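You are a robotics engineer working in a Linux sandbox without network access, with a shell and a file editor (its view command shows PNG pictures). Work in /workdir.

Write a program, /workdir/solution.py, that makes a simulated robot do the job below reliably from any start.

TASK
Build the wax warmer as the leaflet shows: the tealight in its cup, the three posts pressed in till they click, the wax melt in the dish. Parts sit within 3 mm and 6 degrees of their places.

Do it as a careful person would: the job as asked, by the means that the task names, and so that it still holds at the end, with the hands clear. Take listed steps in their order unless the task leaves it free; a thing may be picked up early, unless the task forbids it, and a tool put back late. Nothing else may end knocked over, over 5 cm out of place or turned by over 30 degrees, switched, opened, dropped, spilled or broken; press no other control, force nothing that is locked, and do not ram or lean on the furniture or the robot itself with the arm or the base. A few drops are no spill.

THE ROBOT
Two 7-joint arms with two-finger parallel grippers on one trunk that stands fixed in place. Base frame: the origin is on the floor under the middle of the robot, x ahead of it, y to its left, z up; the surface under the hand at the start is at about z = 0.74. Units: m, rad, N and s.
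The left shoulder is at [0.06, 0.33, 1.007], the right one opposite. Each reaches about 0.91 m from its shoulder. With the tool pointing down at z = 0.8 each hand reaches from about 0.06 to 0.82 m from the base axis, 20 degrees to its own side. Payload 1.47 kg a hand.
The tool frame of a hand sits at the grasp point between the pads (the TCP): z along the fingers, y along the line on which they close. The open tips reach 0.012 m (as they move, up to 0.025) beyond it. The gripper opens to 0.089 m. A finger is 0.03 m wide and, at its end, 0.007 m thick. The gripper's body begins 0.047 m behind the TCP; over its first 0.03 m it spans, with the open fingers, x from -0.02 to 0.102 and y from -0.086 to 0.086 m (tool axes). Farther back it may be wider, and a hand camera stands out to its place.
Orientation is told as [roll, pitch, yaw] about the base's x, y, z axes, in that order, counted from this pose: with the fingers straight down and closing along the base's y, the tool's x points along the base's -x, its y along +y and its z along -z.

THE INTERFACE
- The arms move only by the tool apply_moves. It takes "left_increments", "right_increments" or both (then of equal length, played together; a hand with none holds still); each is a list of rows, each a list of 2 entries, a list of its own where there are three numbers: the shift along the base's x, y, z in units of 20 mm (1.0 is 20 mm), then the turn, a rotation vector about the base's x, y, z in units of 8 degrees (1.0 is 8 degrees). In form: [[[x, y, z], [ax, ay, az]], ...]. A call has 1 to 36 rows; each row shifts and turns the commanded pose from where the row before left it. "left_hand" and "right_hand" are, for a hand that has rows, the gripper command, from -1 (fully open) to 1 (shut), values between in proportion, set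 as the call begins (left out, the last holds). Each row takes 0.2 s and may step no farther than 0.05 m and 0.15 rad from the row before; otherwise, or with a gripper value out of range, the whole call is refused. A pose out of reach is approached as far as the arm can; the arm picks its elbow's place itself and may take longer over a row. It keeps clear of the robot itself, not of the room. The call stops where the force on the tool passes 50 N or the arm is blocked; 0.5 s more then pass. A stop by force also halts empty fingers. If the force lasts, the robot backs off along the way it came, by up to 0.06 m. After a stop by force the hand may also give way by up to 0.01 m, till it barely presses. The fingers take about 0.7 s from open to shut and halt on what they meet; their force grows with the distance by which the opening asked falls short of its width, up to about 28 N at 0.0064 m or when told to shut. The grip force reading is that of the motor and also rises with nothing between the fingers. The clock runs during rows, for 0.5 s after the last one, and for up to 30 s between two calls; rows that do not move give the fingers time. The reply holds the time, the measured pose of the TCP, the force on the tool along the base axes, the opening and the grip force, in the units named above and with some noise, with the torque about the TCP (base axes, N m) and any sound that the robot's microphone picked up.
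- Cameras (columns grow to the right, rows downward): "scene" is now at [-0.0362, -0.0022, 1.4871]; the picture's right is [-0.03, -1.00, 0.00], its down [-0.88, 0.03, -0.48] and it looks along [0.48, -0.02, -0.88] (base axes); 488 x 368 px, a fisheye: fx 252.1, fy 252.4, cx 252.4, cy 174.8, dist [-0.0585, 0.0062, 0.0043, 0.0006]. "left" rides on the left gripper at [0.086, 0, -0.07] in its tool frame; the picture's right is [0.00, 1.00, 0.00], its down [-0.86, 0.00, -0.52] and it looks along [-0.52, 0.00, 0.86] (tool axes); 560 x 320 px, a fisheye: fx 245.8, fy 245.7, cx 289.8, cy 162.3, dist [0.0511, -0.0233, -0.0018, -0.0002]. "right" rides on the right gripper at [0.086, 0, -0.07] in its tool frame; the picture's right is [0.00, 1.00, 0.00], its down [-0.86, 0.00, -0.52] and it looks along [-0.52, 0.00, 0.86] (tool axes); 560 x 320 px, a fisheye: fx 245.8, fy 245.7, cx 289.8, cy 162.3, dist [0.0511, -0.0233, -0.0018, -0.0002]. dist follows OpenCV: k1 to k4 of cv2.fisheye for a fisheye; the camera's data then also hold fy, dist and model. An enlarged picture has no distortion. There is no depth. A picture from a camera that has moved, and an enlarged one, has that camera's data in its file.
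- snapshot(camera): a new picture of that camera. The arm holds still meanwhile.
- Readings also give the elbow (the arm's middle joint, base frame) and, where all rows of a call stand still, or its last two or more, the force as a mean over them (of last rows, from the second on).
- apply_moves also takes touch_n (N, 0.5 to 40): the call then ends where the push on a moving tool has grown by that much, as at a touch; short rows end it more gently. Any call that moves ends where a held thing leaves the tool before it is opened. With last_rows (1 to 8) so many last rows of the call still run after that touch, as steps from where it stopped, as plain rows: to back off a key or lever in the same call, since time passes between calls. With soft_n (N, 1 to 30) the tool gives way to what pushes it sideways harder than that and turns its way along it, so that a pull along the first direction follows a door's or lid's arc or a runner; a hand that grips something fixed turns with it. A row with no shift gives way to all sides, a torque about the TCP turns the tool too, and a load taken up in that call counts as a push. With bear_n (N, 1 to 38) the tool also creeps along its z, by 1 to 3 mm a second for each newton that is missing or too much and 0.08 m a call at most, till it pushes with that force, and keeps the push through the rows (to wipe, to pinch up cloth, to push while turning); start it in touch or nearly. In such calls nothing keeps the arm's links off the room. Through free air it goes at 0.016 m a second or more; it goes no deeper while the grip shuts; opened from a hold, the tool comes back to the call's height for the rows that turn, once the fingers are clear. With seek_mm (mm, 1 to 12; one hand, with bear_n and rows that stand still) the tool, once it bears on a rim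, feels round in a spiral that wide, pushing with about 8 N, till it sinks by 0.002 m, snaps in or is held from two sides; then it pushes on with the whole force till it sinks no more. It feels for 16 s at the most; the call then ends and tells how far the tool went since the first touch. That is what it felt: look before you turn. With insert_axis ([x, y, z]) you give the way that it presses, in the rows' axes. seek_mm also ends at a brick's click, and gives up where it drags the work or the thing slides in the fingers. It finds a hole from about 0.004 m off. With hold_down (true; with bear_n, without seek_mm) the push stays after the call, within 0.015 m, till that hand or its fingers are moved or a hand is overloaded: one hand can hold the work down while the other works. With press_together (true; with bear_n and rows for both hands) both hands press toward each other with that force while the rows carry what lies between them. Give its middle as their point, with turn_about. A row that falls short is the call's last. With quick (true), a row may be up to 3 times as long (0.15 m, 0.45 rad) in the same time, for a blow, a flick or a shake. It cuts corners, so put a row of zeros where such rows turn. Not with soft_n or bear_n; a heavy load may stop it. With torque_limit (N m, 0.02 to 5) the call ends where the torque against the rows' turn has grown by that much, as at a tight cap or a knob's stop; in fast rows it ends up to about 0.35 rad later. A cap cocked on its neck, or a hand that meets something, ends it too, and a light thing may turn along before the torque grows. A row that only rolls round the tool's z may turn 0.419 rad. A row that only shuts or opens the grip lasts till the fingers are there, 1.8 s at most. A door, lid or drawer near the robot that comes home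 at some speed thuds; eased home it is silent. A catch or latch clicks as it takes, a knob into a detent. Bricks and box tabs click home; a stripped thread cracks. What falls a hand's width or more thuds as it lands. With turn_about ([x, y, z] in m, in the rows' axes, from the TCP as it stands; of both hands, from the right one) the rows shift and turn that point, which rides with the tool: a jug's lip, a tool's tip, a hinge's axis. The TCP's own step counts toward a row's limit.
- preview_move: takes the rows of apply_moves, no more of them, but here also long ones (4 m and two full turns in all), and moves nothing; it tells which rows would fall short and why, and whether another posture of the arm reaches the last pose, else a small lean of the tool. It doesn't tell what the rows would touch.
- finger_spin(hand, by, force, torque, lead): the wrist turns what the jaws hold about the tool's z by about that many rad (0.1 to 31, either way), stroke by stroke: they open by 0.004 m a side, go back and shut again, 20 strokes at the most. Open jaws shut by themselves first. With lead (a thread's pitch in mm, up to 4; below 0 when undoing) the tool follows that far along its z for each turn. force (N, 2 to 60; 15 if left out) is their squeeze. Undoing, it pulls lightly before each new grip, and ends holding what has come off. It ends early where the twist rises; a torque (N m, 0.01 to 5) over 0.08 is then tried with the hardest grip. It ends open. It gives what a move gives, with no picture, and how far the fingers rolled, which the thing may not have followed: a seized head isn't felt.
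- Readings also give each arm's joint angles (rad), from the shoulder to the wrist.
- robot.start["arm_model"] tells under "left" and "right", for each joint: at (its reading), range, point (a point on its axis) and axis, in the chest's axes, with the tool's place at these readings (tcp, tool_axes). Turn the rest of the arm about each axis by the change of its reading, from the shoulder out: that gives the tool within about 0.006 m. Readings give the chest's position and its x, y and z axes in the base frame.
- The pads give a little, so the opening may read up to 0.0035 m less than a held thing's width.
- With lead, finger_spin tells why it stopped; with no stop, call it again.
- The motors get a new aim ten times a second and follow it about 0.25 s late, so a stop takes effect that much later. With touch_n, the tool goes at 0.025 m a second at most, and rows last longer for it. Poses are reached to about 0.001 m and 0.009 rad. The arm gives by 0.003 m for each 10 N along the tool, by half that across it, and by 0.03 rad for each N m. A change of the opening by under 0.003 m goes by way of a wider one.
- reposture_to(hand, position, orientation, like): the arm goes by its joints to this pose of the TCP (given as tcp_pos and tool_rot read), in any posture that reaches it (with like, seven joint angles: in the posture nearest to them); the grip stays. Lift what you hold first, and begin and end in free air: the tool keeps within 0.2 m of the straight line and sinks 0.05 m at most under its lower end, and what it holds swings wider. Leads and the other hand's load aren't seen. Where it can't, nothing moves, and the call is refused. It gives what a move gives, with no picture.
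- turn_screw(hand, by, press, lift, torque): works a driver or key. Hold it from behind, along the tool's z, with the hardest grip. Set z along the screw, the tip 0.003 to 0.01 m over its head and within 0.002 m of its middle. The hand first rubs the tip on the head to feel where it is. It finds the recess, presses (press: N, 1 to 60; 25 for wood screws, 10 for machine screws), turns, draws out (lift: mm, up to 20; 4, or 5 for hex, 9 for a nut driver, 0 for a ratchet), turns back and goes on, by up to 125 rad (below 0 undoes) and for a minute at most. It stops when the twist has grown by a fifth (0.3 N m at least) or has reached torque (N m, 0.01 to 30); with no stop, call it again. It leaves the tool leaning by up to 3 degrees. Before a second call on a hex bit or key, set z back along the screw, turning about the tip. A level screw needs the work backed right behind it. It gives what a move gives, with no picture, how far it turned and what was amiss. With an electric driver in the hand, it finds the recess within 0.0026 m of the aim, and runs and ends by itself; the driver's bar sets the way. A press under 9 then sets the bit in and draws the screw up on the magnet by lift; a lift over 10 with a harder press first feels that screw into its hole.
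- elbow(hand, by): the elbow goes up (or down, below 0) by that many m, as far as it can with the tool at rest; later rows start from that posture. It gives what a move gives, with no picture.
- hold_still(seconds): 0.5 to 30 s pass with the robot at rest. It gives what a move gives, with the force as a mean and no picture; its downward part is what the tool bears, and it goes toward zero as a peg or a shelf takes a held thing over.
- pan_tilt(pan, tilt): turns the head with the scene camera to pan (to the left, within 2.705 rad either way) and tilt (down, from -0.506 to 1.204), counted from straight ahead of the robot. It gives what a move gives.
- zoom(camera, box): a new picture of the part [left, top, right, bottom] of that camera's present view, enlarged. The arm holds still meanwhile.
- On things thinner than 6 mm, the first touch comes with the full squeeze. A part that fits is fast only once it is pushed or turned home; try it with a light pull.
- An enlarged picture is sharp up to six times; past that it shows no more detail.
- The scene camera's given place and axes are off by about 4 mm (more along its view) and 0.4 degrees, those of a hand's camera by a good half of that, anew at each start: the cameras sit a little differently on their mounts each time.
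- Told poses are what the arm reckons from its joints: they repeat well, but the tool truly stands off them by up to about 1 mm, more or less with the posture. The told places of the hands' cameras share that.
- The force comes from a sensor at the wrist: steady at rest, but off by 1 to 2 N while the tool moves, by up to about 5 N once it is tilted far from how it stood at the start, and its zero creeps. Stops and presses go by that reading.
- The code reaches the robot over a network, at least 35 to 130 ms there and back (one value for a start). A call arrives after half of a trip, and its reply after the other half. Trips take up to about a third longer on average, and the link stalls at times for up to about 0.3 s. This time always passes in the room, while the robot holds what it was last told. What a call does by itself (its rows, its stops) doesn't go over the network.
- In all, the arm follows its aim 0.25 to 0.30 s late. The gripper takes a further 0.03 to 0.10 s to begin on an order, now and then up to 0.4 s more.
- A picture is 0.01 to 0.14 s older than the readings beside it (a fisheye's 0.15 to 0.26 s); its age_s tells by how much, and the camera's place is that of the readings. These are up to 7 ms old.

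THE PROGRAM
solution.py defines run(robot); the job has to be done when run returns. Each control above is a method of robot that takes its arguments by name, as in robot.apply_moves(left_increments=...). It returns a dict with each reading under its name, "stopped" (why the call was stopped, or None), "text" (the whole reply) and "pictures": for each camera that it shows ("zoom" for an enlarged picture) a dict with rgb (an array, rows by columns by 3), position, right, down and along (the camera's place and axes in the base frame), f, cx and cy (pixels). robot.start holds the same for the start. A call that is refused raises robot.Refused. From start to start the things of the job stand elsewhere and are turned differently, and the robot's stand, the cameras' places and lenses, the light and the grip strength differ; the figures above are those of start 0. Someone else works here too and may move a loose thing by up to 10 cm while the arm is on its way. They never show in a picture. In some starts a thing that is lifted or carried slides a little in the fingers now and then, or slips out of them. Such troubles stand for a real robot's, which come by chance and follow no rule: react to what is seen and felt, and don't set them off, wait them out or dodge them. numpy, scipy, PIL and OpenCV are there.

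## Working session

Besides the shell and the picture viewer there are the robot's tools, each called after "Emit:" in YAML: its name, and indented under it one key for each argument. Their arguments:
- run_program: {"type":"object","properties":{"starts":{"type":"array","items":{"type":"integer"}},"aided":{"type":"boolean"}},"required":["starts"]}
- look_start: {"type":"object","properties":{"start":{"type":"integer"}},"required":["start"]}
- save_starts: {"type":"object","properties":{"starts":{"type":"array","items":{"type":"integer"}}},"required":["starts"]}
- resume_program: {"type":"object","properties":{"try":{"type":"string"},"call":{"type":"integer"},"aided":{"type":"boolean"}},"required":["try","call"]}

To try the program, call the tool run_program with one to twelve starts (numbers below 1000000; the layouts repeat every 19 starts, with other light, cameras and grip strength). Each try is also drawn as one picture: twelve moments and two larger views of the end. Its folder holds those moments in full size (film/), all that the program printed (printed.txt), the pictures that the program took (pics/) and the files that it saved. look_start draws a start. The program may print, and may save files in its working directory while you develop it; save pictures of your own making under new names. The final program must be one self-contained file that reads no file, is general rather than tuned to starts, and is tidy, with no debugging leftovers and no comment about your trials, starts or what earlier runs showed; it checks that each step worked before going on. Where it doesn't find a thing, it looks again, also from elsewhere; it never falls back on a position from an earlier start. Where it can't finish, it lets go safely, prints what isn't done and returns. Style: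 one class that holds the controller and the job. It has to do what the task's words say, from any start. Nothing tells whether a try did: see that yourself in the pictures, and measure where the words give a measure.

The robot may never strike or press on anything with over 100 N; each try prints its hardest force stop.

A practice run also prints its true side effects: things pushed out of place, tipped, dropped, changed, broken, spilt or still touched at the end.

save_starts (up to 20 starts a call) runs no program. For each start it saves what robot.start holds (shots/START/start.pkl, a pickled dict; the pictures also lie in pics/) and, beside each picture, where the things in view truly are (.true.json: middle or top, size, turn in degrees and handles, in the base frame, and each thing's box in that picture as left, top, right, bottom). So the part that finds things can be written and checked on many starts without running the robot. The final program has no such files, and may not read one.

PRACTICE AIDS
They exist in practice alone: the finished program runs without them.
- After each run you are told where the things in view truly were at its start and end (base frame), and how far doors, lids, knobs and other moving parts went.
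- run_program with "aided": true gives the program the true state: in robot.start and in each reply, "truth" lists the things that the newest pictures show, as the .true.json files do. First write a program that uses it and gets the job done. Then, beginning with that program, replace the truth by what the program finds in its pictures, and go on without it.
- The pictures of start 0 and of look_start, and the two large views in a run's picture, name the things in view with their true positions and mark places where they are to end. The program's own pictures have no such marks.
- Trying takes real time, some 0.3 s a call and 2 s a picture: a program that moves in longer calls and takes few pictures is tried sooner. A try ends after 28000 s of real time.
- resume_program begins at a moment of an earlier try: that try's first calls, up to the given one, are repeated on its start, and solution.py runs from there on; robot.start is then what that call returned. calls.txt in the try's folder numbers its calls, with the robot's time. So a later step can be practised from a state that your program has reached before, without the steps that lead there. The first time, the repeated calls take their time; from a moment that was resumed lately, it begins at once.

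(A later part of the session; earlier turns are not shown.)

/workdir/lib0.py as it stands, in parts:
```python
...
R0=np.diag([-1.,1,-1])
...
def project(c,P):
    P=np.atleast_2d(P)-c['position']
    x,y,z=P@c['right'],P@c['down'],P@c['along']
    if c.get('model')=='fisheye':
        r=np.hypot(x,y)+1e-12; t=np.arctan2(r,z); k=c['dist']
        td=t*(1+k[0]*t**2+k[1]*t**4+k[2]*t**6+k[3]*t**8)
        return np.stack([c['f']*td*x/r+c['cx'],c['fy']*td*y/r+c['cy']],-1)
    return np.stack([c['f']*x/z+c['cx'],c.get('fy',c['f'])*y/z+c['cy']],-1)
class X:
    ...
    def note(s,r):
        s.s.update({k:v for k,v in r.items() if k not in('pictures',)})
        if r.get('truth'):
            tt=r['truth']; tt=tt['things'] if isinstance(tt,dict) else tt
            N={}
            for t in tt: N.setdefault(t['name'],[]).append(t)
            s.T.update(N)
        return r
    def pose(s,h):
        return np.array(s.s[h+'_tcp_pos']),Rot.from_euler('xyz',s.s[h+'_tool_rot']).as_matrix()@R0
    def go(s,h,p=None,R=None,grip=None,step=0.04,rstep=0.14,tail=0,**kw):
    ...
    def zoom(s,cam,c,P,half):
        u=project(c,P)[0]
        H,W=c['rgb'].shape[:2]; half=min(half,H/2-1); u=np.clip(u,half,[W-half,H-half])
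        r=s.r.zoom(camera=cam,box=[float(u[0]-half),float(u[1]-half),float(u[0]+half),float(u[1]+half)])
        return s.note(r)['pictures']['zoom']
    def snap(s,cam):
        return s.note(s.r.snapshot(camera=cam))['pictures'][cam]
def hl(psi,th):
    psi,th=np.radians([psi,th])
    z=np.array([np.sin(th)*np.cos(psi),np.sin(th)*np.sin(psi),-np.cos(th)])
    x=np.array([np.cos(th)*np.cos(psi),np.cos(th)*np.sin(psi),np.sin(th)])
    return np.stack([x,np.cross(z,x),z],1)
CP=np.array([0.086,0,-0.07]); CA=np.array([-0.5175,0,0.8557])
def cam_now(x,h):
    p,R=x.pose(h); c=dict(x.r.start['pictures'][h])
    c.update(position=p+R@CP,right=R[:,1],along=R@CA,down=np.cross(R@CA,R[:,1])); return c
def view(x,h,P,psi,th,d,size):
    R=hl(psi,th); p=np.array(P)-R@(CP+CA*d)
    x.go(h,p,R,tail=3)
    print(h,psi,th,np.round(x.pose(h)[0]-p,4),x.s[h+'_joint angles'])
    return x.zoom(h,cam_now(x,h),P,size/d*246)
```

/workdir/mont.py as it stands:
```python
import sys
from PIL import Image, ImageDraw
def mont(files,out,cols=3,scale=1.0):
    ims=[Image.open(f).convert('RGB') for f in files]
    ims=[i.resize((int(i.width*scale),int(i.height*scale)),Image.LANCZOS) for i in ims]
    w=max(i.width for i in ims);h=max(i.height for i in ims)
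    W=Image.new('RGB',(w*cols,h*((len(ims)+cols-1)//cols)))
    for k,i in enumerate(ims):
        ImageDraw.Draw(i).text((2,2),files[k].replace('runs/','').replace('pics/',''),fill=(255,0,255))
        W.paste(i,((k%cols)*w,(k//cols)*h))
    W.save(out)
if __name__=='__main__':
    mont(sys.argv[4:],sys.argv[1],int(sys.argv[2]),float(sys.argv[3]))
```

View /workdir/pics/m.png

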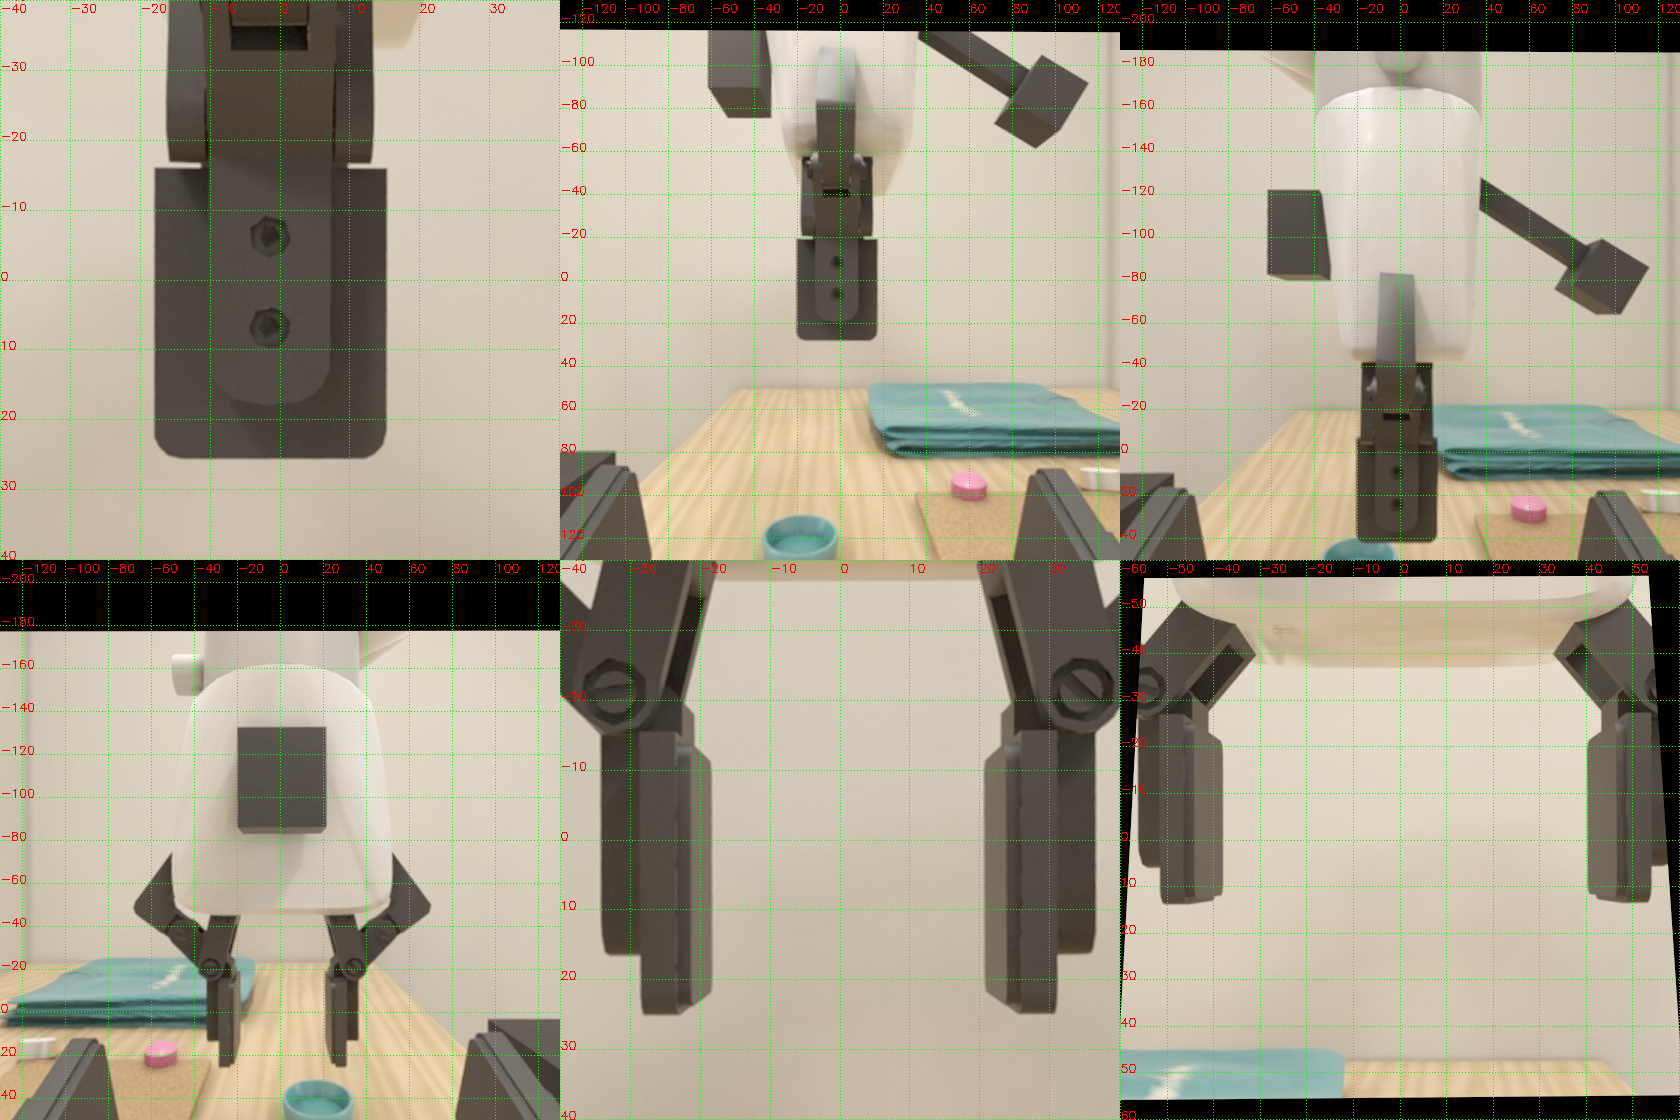

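```bash
cd /workdir; cat >> lib0.py <<'E'
def tipz(w): return 0.012+np.sqrt(0.055**2-(w/2-0.0089)**2)-0.042
def gcmd(w): return float(np.clip(1-2*w/0.0888,-1,1))
E
cat lib0.py > solution.py; cat >> solution.py <<'E'
def run(robot):
    x=X(robot); out={}
    T0={k:[dict(t) for t in v] for k,v in x.T.items()}
    x.go('right',[0.45,-0.1,0.95],hl(90,0))
    for name,size in [('melt dish',0.036),('flower wax melt',0.025),('amber candle cup',0.03),('white tealight',0.026),('warmer base',0.07),('three-armed ring',0.06)]:
        P=np.array(T0[name][0]['centre'])
        out[name]=[]
        for psi,th in [(90,0),(0,31),(-90,0)]:
            out[name].append(view(x,'right',P,psi,th,0.21,size))
        x.go('right',None,hl(0,0))
    pickle.dump((out,T0),open('top.pkl','wb'))
    x.go('right',[0.45,-0.1,0.95],hl(0,0))
    x.go('left',[0.45,0.4,1.0],hl(-90,0))
    x.go('left',[0.45,0.4,1.0],hl(-90,60))
    R=hl(-90,110); LP=np.array([0.45,0.1,1.0])-R@CP
    x.go('left',LP+[0,0.25,0.1],R,tail=3)
    side={}
    for name,w,zt in [('melt dish',0.058,0.014),('flower wax melt',0.034,0.012),('amber candle cup',0.046,0.008),('white tealight',0.038,0.011),('brass post',0.01,0.06)]:
        t=sorted(T0[name],key=lambda t:t['centre'][1])[0]
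        G=np.array([*t['centre'][:2],t['foot_top_z'][0]+zt+tipz(w)])
        Rg=hl(0,0) if 'post' not in name else hl(45,30)
        if 'post' in name: G[2]=0.825; G[:2]-=0.006
        x.go('right',G+[0,0,0.08],Rg,grip=gcmd(w+0.02),tail=3)
        x.go('right',G,Rg,tail=2); print(name,G,x.pose('right')[0])
        x.go('right',grip=gcmd(w-0.008),tail=4); print(x.s['right_grip_width'],x.s['right_grip_force'],x.s['right_contact_force'])
        x.go('right',G+[0,0,0.08],Rg,tail=3); print(x.s['right_mean force'])
        P=np.array([0.45,-0.1,1.03+(0.03 if 'post' in name else 0)])
        x.go('right',P,hl(-90,0 if 'post' not in name else 30),tail=3)
        x.go('left',LP,R,tail=3)
        z=x.zoom('left',cam_now(x,'left'),[0.45,-0.1,1.0+(0.025 if 'post' in name else 0)],45 if 'post' not in name else 70); side[name]=(z,x.pose('right'),x.s['right_grip_width'],x.T[name])
        x.go('left',LP+[0,0.25,0.1],R)
        x.go('right',G+[0,0,0.08],Rg,tail=2)
        r=x.go('right',G,Rg,touch_n=4)
        x.go('right',grip=gcmd(w+0.02),tail=3); x.go('right',G+[0,0,0.08],Rg)
    pickle.dump(side,open('side.pkl','wb'))
E
```

```text
(no output)
```

Emit:
run_program:
  starts: [7]
  aided: true

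```text
start 7: the program ran to its end; ended at 222 s after 107 calls; force stops 0; side effects: none; picture: runs/007_start7/film.png
truly, at the start (base frame, m): warmer base middle [0.572, 0.077, 0.76], turned -97.0 degrees; amber candle cup middle [0.557, -0.094, 0.756], turned -76.0 degrees; white tealight middle [0.528, -0.224, 0.761], turned 46.0 degrees; three-armed ring middle [0.385, 0.19, 0.745], turned 77.0 degrees; melt dish middle [0.396, -0.051, 0.752], turned 149.0 degrees; flower wax melt middle [0.439, -0.132, 0.749], turned 44.0 degrees; brass post middle [0.637, 0.365, 0.794], turned 90.0 degrees; brass post middle [0.637, 0.305, 0.794], turned 90.0 degrees; brass post middle [0.637, 0.245, 0.794], turned 90.0 degrees; teal t-shirt middle [0.573, 0.634, 0.79], its own corners (two of the hem, then the upper outer ends) [[0.673, 0.591, 0.746], [0.64, 0.609, 0.745], [0.67, 0.674, 0.775], [0.67, 0.659, 0.748]], the middle of its top edge [0.515, 0.656, 0.822], 12% lying open; washing basket middle [0.57, 0.64, 0.782], turned -90.0 degrees; dish board middle [0.575, -0.135, 0.744], turned -90.0 degrees
truly, at the end (base frame, m): warmer base middle [0.572, 0.077, 0.76], turned -97.0 degrees; amber candle cup middle [0.557, -0.095, 0.756], turned -78.0 degrees; white tealight middle [0.528, -0.224, 0.761], turned 66.0 degrees; three-armed ring middle [0.385, 0.19, 0.745], turned 77.0 degrees; melt dish middle [0.396, -0.051, 0.752], turned 146.0 degrees; flower wax melt middle [0.439, -0.102, 0.749], turned 53.0 degrees; brass post middle [0.637, 0.365, 0.794], turned 90.0 degrees; brass post middle [0.637, 0.305, 0.794], turned 90.0 degrees; brass post middle [0.637, 0.245, 0.794], turned 90.0 degrees; post board middle [0.575, 0.305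, 0.754], turned -90.0 degrees; wax warmer leaflet middle [0.838, 0.092, 0.873], turned -83.0 degrees; teal t-shirt middle [0.573, 0.634, 0.79], its own corners (two of the hem, then the upper outer ends) [[0.673, 0.591, 0.746], [0.64, 0.609, 0.745], [0.67, 0.674, 0.775], [0.67, 0.659, 0.748]], the middle of its top edge [0.515, 0.656, 0.822], 12% lying open; washing basket middle [0.57, 0.64, 0.782], turned -90.0 degrees; dish board middle [0.575, -0.135, 0.744], turned -90.0 degrees
 -0.503, 1.012, -0.764]
right 0 31 [0.0013 0.0002 0.0008] [0.093, 0.141, 0.379, 2.349, -1.065, 0.321, 1.422]
right -90 0 [-0.0009  0.0007 -0.0001] [0.045, 0.374, 0.4, 1.892, -0.18, 0.915, 2.107]
right 90 0 [-0.0005 -0.0001 -0.0006] [-0.654, 0.295, 0.969, 2.117, -0.318, 0.88, -1.065]
right 0 31 [ 0.0001 -0.0003  0.0004] [-0.864, -0.255, 1.276, 2.714, 0.51, 0.014, -0.047]
right -90 0 [ 0.0011 -0.0003  0.0001] [-1.689, -0.632, 1.73, 2.119, 0.74, 1.042, 1.223]
right 90 0 [-0.0004 -0.0004  0.0004] [-2.114, -0.866, 2.585, 1.154, 0.435, 1.234, -1.073]
right 0 31 [-0.     -0.0003 -0.0006] [-1.372, -0.831, 2.044, 1.915, 0.634, 0.483, 0.445]
right -90 0 [ 0.0002 -0.0002  0.0005] [-1.822, -1.023, 1.993, 1.312, 0.922, 1.365, 1.772]
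right 90 0 [0.0009 0.0002 0.0001] [-1.653, -0.768, 2.492, 1.415, 0.485, 1.119, -0.803]
right 0 31 [-0.0003 -0.0002  0.0005] [-0.911, -0.962, 1.93, 1.899, 0.593, 0.679, 0.86]
right -90 0 [ 0.0002 -0.0008 -0.0003] [-1.295, -0.995, 1.894, 1.58, 0.974, 1.306, 2.021]
melt dish [ 0.396      -0.051       0.77519561] [ 0.396  -0.0509  0.7749]
0.0573 16.9 [-0.1, -0.2, 0.1]
[-0.34, -0.32, -0.42]
flower wax melt [ 0.439      -0.132       0.77640028] [ 0.4388 -0.1323  0.776 ]
0.0324 16.0 [-0.3, 0.1, 1.3]
STOP stopped in row 6 (right hand): the held thing left the tool; the commanded pose is now the measured one
[-0.73, -0.45, 0.73]
STOP stopped in row 2 (right hand): the force on the tool changed by as much as was asked; the commanded pose now lies on the row's line, as far along as the tool got
amber candle cup [ 0.557      -0.094       0.78016192] [ 0.5573 -0.0938  0.7799]
0.0453 16.3 [-0.2, 0.0, -0.3]
[-0.43, -0.16, -0.19]
STOP stopped in row 2 (right hand): the force on the tool changed by as much as was asked; the commanded pose now lies on the row's line, as far along as the tool got
white tealight [ 0.528      -0.224       0.78406468] [ 0.5288 -0.2249  0.7835]
0.0381 17.5 [-0.2, 0.1, 0.0]
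[-0.5, 0.08, -0.19]
STOP stopped in row 14 (right hand): the held thing left the tool; the commanded pose is now the measured one
STOP stopped in row 3 (right hand): the force on the tool changed by as much as was asked; the commanded pose now lies on the row's line, as far along as the tool got
brass post [0.631 0.239 0.825] [0.6314 0.239  0.8251]
0.0096 19.0 [-0.4, 0.9, 0.1]
[-0.4, 0.72, -0.21]
STOP stopped in row 3 (right hand): the force on the tool changed by as much as was asked; the commanded pose now lies on the row's line, as far along as the tool got
```

```bash
cd /workdir; head -12 runs/007_start7/printed.txt; python mont.py pics/m.png 6 0.5 $(ls runs/007_start7/pics/*zoom*.png); cat runs/007_start7/calls.txt | cut -c1-100 | sed -n '48,100p'
```

```text
right 90 0 [-0.0002 -0.0006  0.0001] [0.761, 0.082, -0.031, 2.271, 0.01, 0.785, -0.845]
right 0 31 [-0.0004  0.0012  0.0003] [0.501, -0.164, 0.346, 2.662, -0.949, 0.431, 1.695]
right -90 0 [-0.0006 -0.0001 -0.0001] [0.417, 0.0, 0.234, 2.368, 0.003, 0.778, 2.217]
right 90 0 [-0.0002  0.0005  0.0005] [0.326, 0.052, 0.202, 2.318, -0.014, 0.771, -1.026]
right 0 31 [-0.0008  0.0001  0.0006] [-0.23, -0.337, 0.813, 2.831, -0.548, 0.108, 1.143]
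right -90 0 [ 0.0008 -0.0002 -0.0007] [-0.342, -0.01, 0.773, 2.391, 0.012, 0.756, 1.991]
right 90 0 [0.0004 0.0006 0.0009] [-0.25, 0.571, 0.864, 1.789, -0.503, 1.012, -0.764]
right 0 31 [0.0013 0.0002 0.0008] [0.093, 0.141, 0.379, 2.349, -1.065, 0.321, 1.422]
right -90 0 [-0.0009  0.0007 -0.0001] [0.045, 0.374, 0.4, 1.892, -0.18, 0.915, 2.107]
right 90 0 [-0.0005 -0.0001 -0.0006] [-0.654, 0.295, 0.969, 2.117, -0.318, 0.88, -1.065]
right 0 31 [ 0.0001 -0.0003  0.0004] [-0.864, -0.255, 1.276, 2.714, 0.51, 0.014, -0.047]
right -90 0 [ 0.0011 -0.0003  0.0001] [-1.689, -0.632, 1.73, 2.119, 0.74, 1.042, 1.223]
48 100.5 s apply_moves
49 102.0 s apply_moves
50 104.1 s apply_moves
51 105.9 s apply_moves
52 109.6 s apply_moves
53 110.5 s apply_moves
54 110.7 s zoom
55 111.5 s apply_moves
56 115.0 s apply_moves
57 118.9 s apply_moves
58 120.6 s apply_moves
59 121.9 s apply_moves
60 123.8 s apply_moves
61 125.5 s apply_moves
62 127.6 s apply_moves
63 129.5 s apply_moves
64 133.2 s apply_moves
65 134.1 s apply_moves
66 134.3 s zoom
67 135.2 s apply_moves
68 138.7 s apply_moves
69 142.7 s apply_moves
70 144.5 s apply_moves
71 145.6 s apply_moves
72 147.7 s apply_moves
73 149.4 s apply_moves
74 151.5 s apply_moves
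75 153.4 s apply_moves
76 157.1 s apply_moves
77 158.0 s apply_moves
78 158.1 s zoom
79 159.0 s apply_moves
80 162.5 s apply_moves
81 166.6 s apply_moves
82 168.3 s apply_moves
83 169.4 s apply_moves
84 171.5 s apply_moves
85 173.2 s apply_moves
86 175.3 s apply_moves
87 177.1 s apply_moves
88 180.8 s apply_moves
89 181.7 s apply_moves
90 181.9 s zoom
91 182.9 s apply_moves
92 187.2 s apply_moves
93 191.2 s apply_moves
94 192.9 s apply_moves
95 194.0 s apply_moves
96 197.7 s apply_moves
97 199.7 s apply_moves
98 202.0 s apply_moves
99 203.7 s apply_moves
100 208.4 s apply_moves
```

View /workdir/pics/m.png

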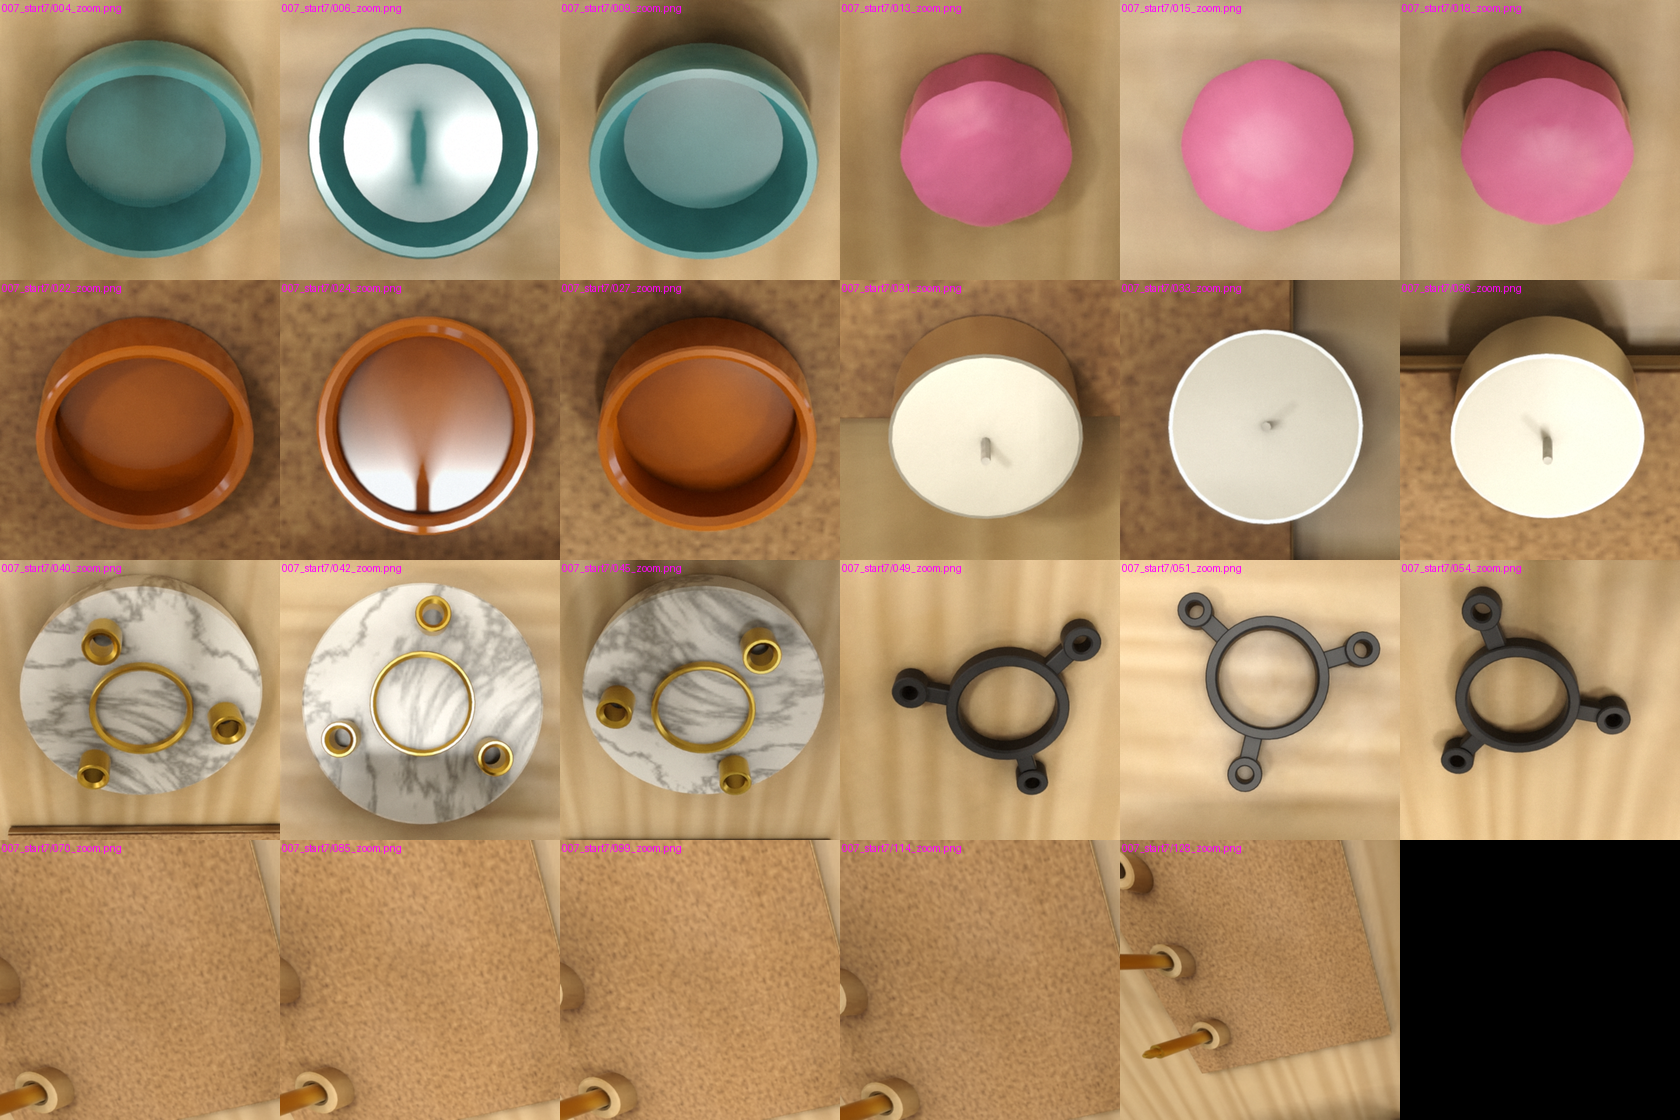

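View /workdir/runs/007_start7/film.png

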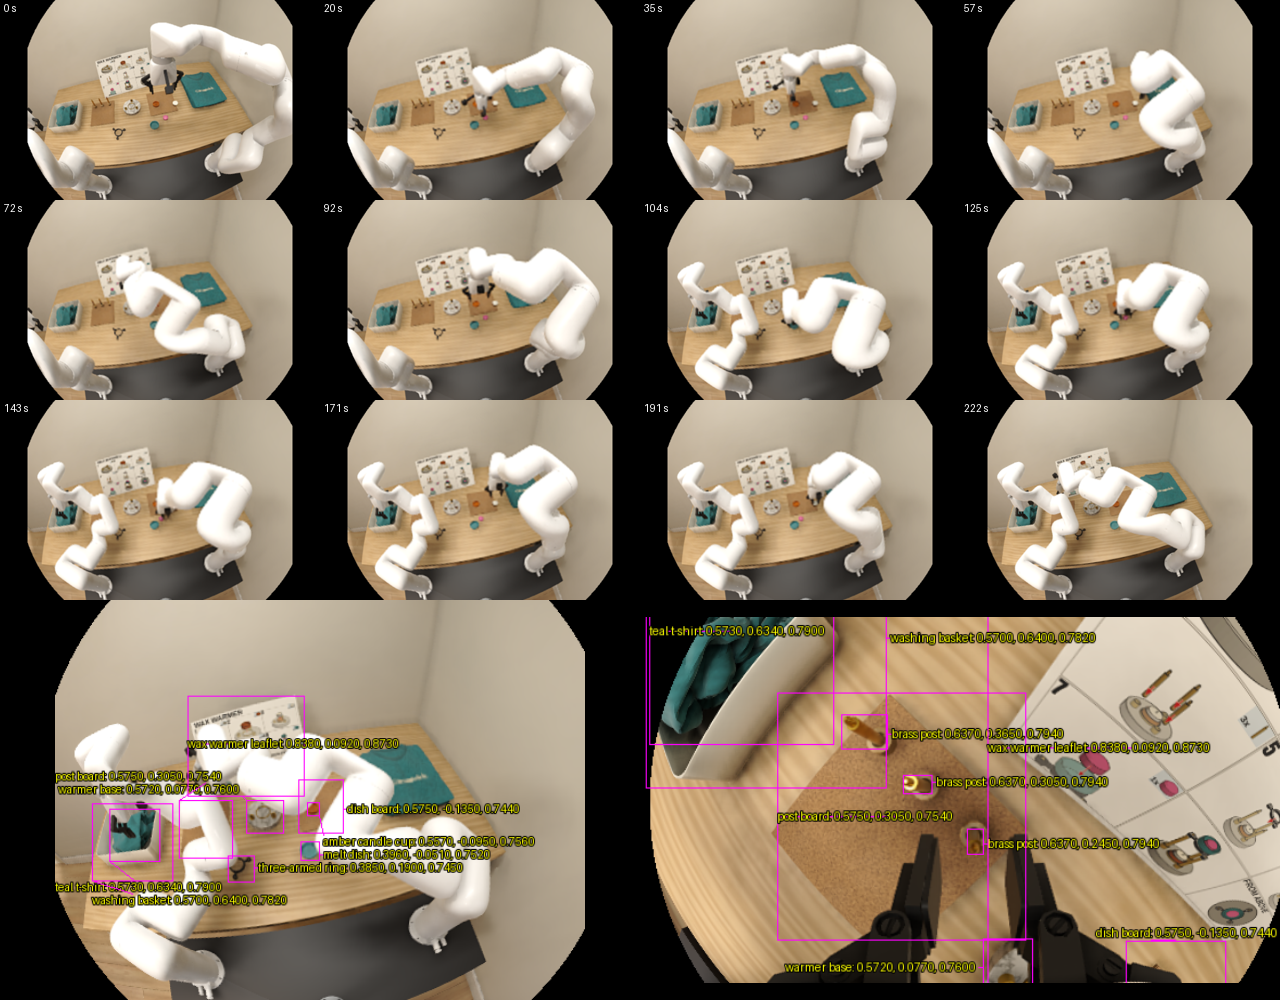

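```bash
cd /workdir; cat runs/007_start7/pics/070_zoom.json; ls runs/007_start7/ runs/007_start7/pics | tr '\n' ' '
```

```text
{"position": [0.4152, 0.3475, 1.0759], "right": [-0.9807, 0.1956, -0.0001], "down": [0.1678, 0.8411, 0.5143], "along": [0.1007, 0.5044, -0.8576], "f": 985.8, "cx": 779.1, "cy": 861.7, "age_s": 0.198}runs/007_start7/: calls.txt film film.png pics printed.txt side.pkl solution.py top.pkl  runs/007_start7/pics: 000_left.json 000_left.png 000_right.json 000_right.png 000_scene.json 000_scene.png 004_zoom.json 004_zoom.png 006_zoom.json 006_zoom.png 009_zoom.json 009_zoom.png 013_zoom.json 013_zoom.png 015_zoom.json 015_zoom.png 018_zoom.json 018_zoom.png 022_zoom.json 022_zoom.png 024_zoom.json 024_zoom.png 027_zoom.json 027_zoom.png 031_zoom.json 031_zoom.png 033_zoom.json 033_zoom.png 036_zoom.json 036_zoom.png 040_zoom.json 040_zoom.png 042_zoom.json 042_zoom.png 045_zoom.json 045_zoom.png 049_zoom.json 049_zoom.png 051_zoom.json 051_zoom.png 054_zoom.json 054_zoom.png 070_zoom.json 070_zoom.png 085_zoom.json 085_zoom.png 099_zoom.json 099_zoom.png 114_zoom.json 114_zoom.png 128_zoom.json 128_zoom.png 
```

```bash
cd /workdir; cat >> lib0.py <<'E'
def rpy(R): return [float(a) for a in Rot.from_matrix(R@R0.T).as_euler('xyz')]
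def home(x,h):
    s=1 if h=='left' else -1
    t=time.time()
    r=x.note(x.r.reposture_to(hand=h,position=[0.48,0.38*s,1.06],orientation=rpy(hl(0,20)),like=[0,-0.4,0,2.3,0,0.9,0]))
    print('home',h,r['time'],r['stopped'],x.pose(h)[0],x.s[h+'_joint angles'],time.time()-t)
E
cat lib0.py > solution.py; cat >> solution.py <<'E'
def run(robot):
    x=X(robot); out={}
    log=[]
    og=x.go
    def go(h,*a,**k):
        q=x.s[h+'_joint angles']; p=x.pose(h); r=og(h,*a,**k); log.append((h,q,p,x.s[h+'_joint angles'],x.pose(h))); return r
    x.go=go
    T0={k:[dict(t) for t in v] for k,v in x.T.items()}
    home(x,'left'); home(x,'right')
    r=x.note(robot.pan_tilt(pan=0,tilt=0.85)); print(list(r['pictures']))
    x.snap('left'); x.snap('right')
    robot.zoom(camera='right',box=[150,140,430,320])
    x.go('left',[0.45,0.3,1.0],hl(-90,0))
    x.go('left',[0.45,0.2,1.0],hl(-90,60))
    R=hl(-90,110); LP=np.array([0.45,0.1,1.0])-R@CP
    x.go('left',LP,R,tail=3); print(x.s['left_joint angles'])
    side={}
    for name,w,zt in [('melt dish',0.058,0.014),('flower wax melt',0.034,0.012),('amber candle cup',0.046,0.008),('white tealight',0.038,0.011),('three-armed ring',0.052,0.002),('brass post',0.01,0.06)]:
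        t=sorted(T0[name],key=lambda t:t['centre'][1])[0]
        G=np.array([*t['centre'][:2],t['foot_top_z'][0]+zt+tipz(w)])
        Rg=hl(0,0) if 'post' not in name else hl(45,30)
        if 'ring' in name: continue
        if 'post' in name:
            G[2]=0.825; G[:2]-=0.006; x.go('left',LP+[0,0.1,0.1],hl(-90,30)); home(x,'left')
        x.go('right',G+[0,0,0.08],Rg,grip=gcmd(w+0.02),tail=3)
        x.go('right',G,Rg,tail=2); print(name,G,x.pose('right')[0])
        x.go('right',grip=1,tail=4); print(x.s['right_grip_width'],x.s['right_grip_force'],x.s['right_contact_force'])
        x.go('right',G+[0,0,0.08],Rg,tail=3); print(x.s['right_mean force'])
        x.zoom('right',cam_now(x,'right'),x.pose('right')[0]-[0,0,0.025],75)
        P=np.array([0.45,-0.1,1.03+(0.03 if 'post' in name else 0)])
        x.go('right',P,hl(90,0 if 'post' not in name else 30),tail=3)
        x.zoom('right',cam_now(x,'right'),x.pose('right')[0]-[0,0,0.025],75)
        if 'post' in name:
            x.go('right',P,hl(0,30),tail=3)
            x.go('left',[0.45,0.3,1.0],hl(-90,0))
            x.go('left',[0.45,0.2,1.0],hl(-90,60)); x.go('left',LP,R,tail=3)
        z=x.zoom('left',cam_now(x,'left'),[0.45,-0.1,1.0+(0.025 if 'post' in name else 0)],45 if 'post' not in name else 70); side[name]=(z,x.pose('right'),x.s['right_grip_width'],x.T[name])
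        x.go('right',P+[0,-0.1,0])
        if 'post' in name: break
        x.go('right',G+[0,0,0.08],Rg,tail=2)
        r=x.go('right',G,Rg,touch_n=4)
        x.go('right',grip=gcmd(w+0.02),tail=3); x.go('right',G+[0,0,0.08],Rg)
    pickle.dump((side,log,robot.start['arm_model']),open('side.pkl','wb'))
E
sed -i "s/hl(90,0 if 'post' not in name else 30)/hl(-90,0) if 'post' not in name else hl(0,30)/" solution.py
```

```text
(no output)
```

Emit:
run_program:
  starts: [17]
  aided: true

```text
start 17: the program ran to its end; ended at 133 s after 76 calls; force stops 0; side effects: warmer post2 is still touched; picture: runs/008_start17/film.png
truly, at the start (base frame, m): warmer base middle [0.497, 0.019, 0.76], turned 9.0 degrees; amber candle cup middle [0.556, -0.23, 0.756], turned 118.0 degrees; white tealight middle [0.385, -0.124, 0.752], turned 158.0 degrees; three-armed ring middle [0.666, -0.024, 0.745], turned -4.0 degrees; melt dish middle [0.66, -0.327, 0.761], turned 138.0 degrees; flower wax melt middle [0.6, -0.11, 0.749], turned -130.0 degrees; brass post middle [0.637, 0.265, 0.794], turned 90.0 degrees; brass post middle [0.637, 0.205, 0.794], turned 90.0 degrees; brass post middle [0.637, 0.145, 0.794], turned 90.0 degrees; dish board middle [0.584, -0.247, 0.744], turned -96.0 degrees; post board middle [0.575, 0.205, 0.754], turned -90.0 degrees; teal t-shirt middle [0.573, 0.534, 0.79], its own corners (two of the hem, then the upper outer ends) [[0.672, 0.491, 0.746], [0.64, 0.51, 0.745], [0.67, 0.574, 0.775], [0.67, 0.559, 0.748]], the middle of its top edge [0.514, 0.556, 0.822], 12% lying open
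truly, at the end (base frame, m): warmer base middle [0.497, 0.019, 0.76], turned 9.0 degrees; amber candle cup middle [0.556, -0.231, 0.756], turned 118.0 degrees; white tealight middle [0.386, -0.124, 0.753], turned 158.0 degrees; three-armed ring middle [0.666, -0.024, 0.745], turned -4.0 degrees; melt dish middle [0.661, -0.327, 0.761], turned 138.0 degrees; flower wax melt middle [0.604, -0.1, 0.749], turned -129.0 degrees; brass post middle [0.637, 0.265, 0.794], turned 90.0 degrees; brass post middle [0.637, 0.205, 0.794], turned 90.0 degrees; brass post middle [0.458, -0.201, 1.029], turned 45.0 degrees; post board middle [0.575, 0.205, 0.754], turned -90.0 degrees; dish board middle [0.584, -0.247, 0.744], turned -96.0 degrees; wax warmer leaflet middle [0.845, -0.065, 0.873], turned -90.0 degrees
home left 3.7 None [0.4798 0.3801 1.0594] [-0.058, -0.457, -0.068, 2.325, 0.014, 0.93, -0.133] 1.8053112030029297
home right 7.1 None [ 0.4799 -0.3797  1.0601] [-0.028, -0.457, -0.094, 2.323, -0.002, 0.93, -0.119] 1.6558411121368408
[]
[0.492, 0.571, -0.314, 2.304, 1.955, 1.995, -2.789]
melt dish [ 0.66       -0.327       0.78419561] [ 0.6595 -0.3268  0.7842]
0.0581 26.5 [-0.2, 0.2, -0.1]
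[-0.15, 0.02, -0.27]
flower wax melt [ 0.6        -0.11        0.77640028] [ 0.6005 -0.1107  0.7768]
0.0 22.3 [-0.8, -0.8, 8.1]
[-0.07, 0.07, 0.18]
STOP stopped in row 3 (right hand): the force on the tool changed by as much as was asked; the commanded pose now lies on the row's line, as far along as the tool got
amber candle cup [ 0.556      -0.23        0.78016192] [ 0.5558 -0.2298  0.7803]
0.0456 26.8 [0.1, 0.3, 0.1]
[-0.33, 0.11, -0.12]
STOP stopped in row 3 (right hand): the force on the tool changed by as much as was asked; the commanded pose now lies on the row's line, as far along as the tool got
white tealight [ 0.385      -0.124       0.77506468] [ 0.3852 -0.1236  0.7744]
0.0379 26.8 [0.1, 0.0, 0.2]
[-0.16, 0.02, 0.08]
home left 111.0 None [0.4798 0.3803 1.0595] [-0.007, -0.463, -0.113, 2.328, -0.012, 0.927, -0.112] 1.0932676792144775
brass post [0.631 0.139 0.825] [0.6311 0.1392 0.825 ]
0.0096 27.0 [0.3, 0.0, 0.1]
[-0.03, 0.1, -0.31]
```

```bash
cd /workdir; python mont.py pics/m.png 5 0.6 $(ls runs/008_start17/pics/*.png | grep -v 000_ | tail -n +3)
```

```text
(no output)
```

View /workdir/pics/m.png

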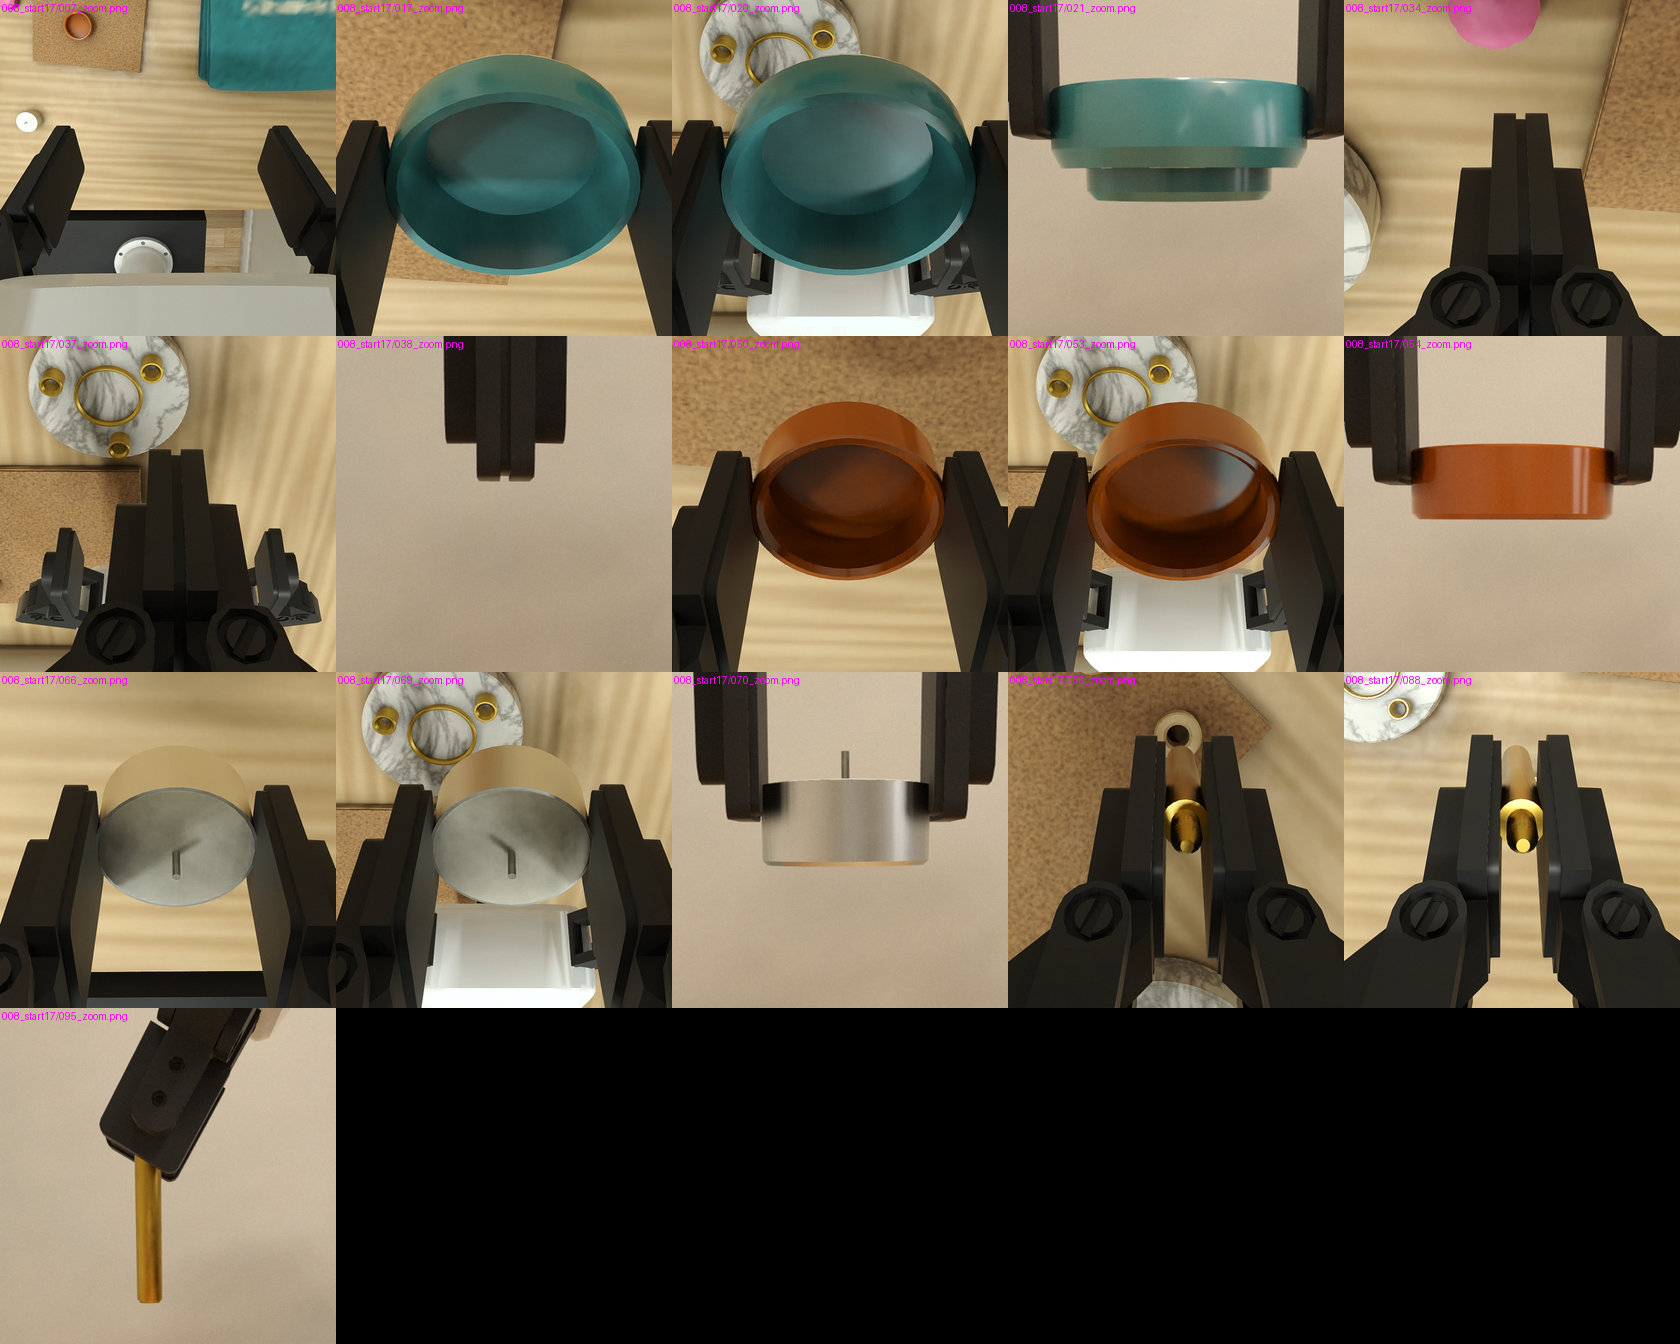

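```bash
cd /workdir; cat > side.py <<'E'
from lib0 import *
side,log,am=pickle.load(open('runs/008_start17/side.pkl','rb'))
ims=[]
for name in ['melt dish','amber candle cup','white tealight']:
    z,(p,R),w,t=side[name]
    print(R.T@(z['position']-p),t,p)
    N=1400;M=700
    A,B=np.meshgrid(np.arange(N)*5e-5-0.035,np.arange(M)*5e-5+0.004)
    Q=np.stack([A*0,A,B],-1)
    u=project(z,Q.reshape(-1,3)@R.T+p).reshape(M,N,2).astype(np.float32)
    im=cv2.remap(z['rgb'],u[...,0],u[...,1],cv2.INTER_CUBIC)
    for i in range(0,N,40): im[::4,i]=(0,0,255); cv2.putText(im,f'{i/20-35:.0f}',(i,12),0,0.4,(255,0,0))
    for j in range(0,M,40): im[j,::4]=(0,0,255); cv2.putText(im,f'{j/20+4:.0f}',(0,j),0,0.4,(255,0,0))
    ims.append(im)
cv2.imwrite('pics/m.png',np.vstack([ims[0][80:],ims[1][180:620],ims[2][60:]])[...,::-1])
E
python side.py
```

```text
[-0.20005805 -0.00071123  0.02950067] [{'name': 'melt dish', 'centre': [0.45, -0.101, 1.006], 'size': [0.058, 0.058, 0.024], 'yaw': 48.0, 'tilt': 0, 'foot_top_z': [0.994, 1.018]}] [ 0.4502 -0.1002  1.0293]
[-0.19977846 -0.00067921  0.03050078] [{'name': 'amber candle cup', 'centre': [0.451, -0.1, 1.005], 'size': [0.046, 0.046, 0.015], 'yaw': 28.0, 'tilt': 0, 'foot_top_z': [0.997, 1.013]}] [ 0.4506 -0.1001  1.0291]
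[-0.1994034  -0.00257542  0.02940783] [{'name': 'white tealight', 'centre': [0.449, -0.1, 1.008], 'size': [0.038, 0.038, 0.025], 'yaw': 69.0, 'tilt': 0, 'foot_top_z': [0.995, 1.02]}] [ 0.4495 -0.0995  1.0296]
```

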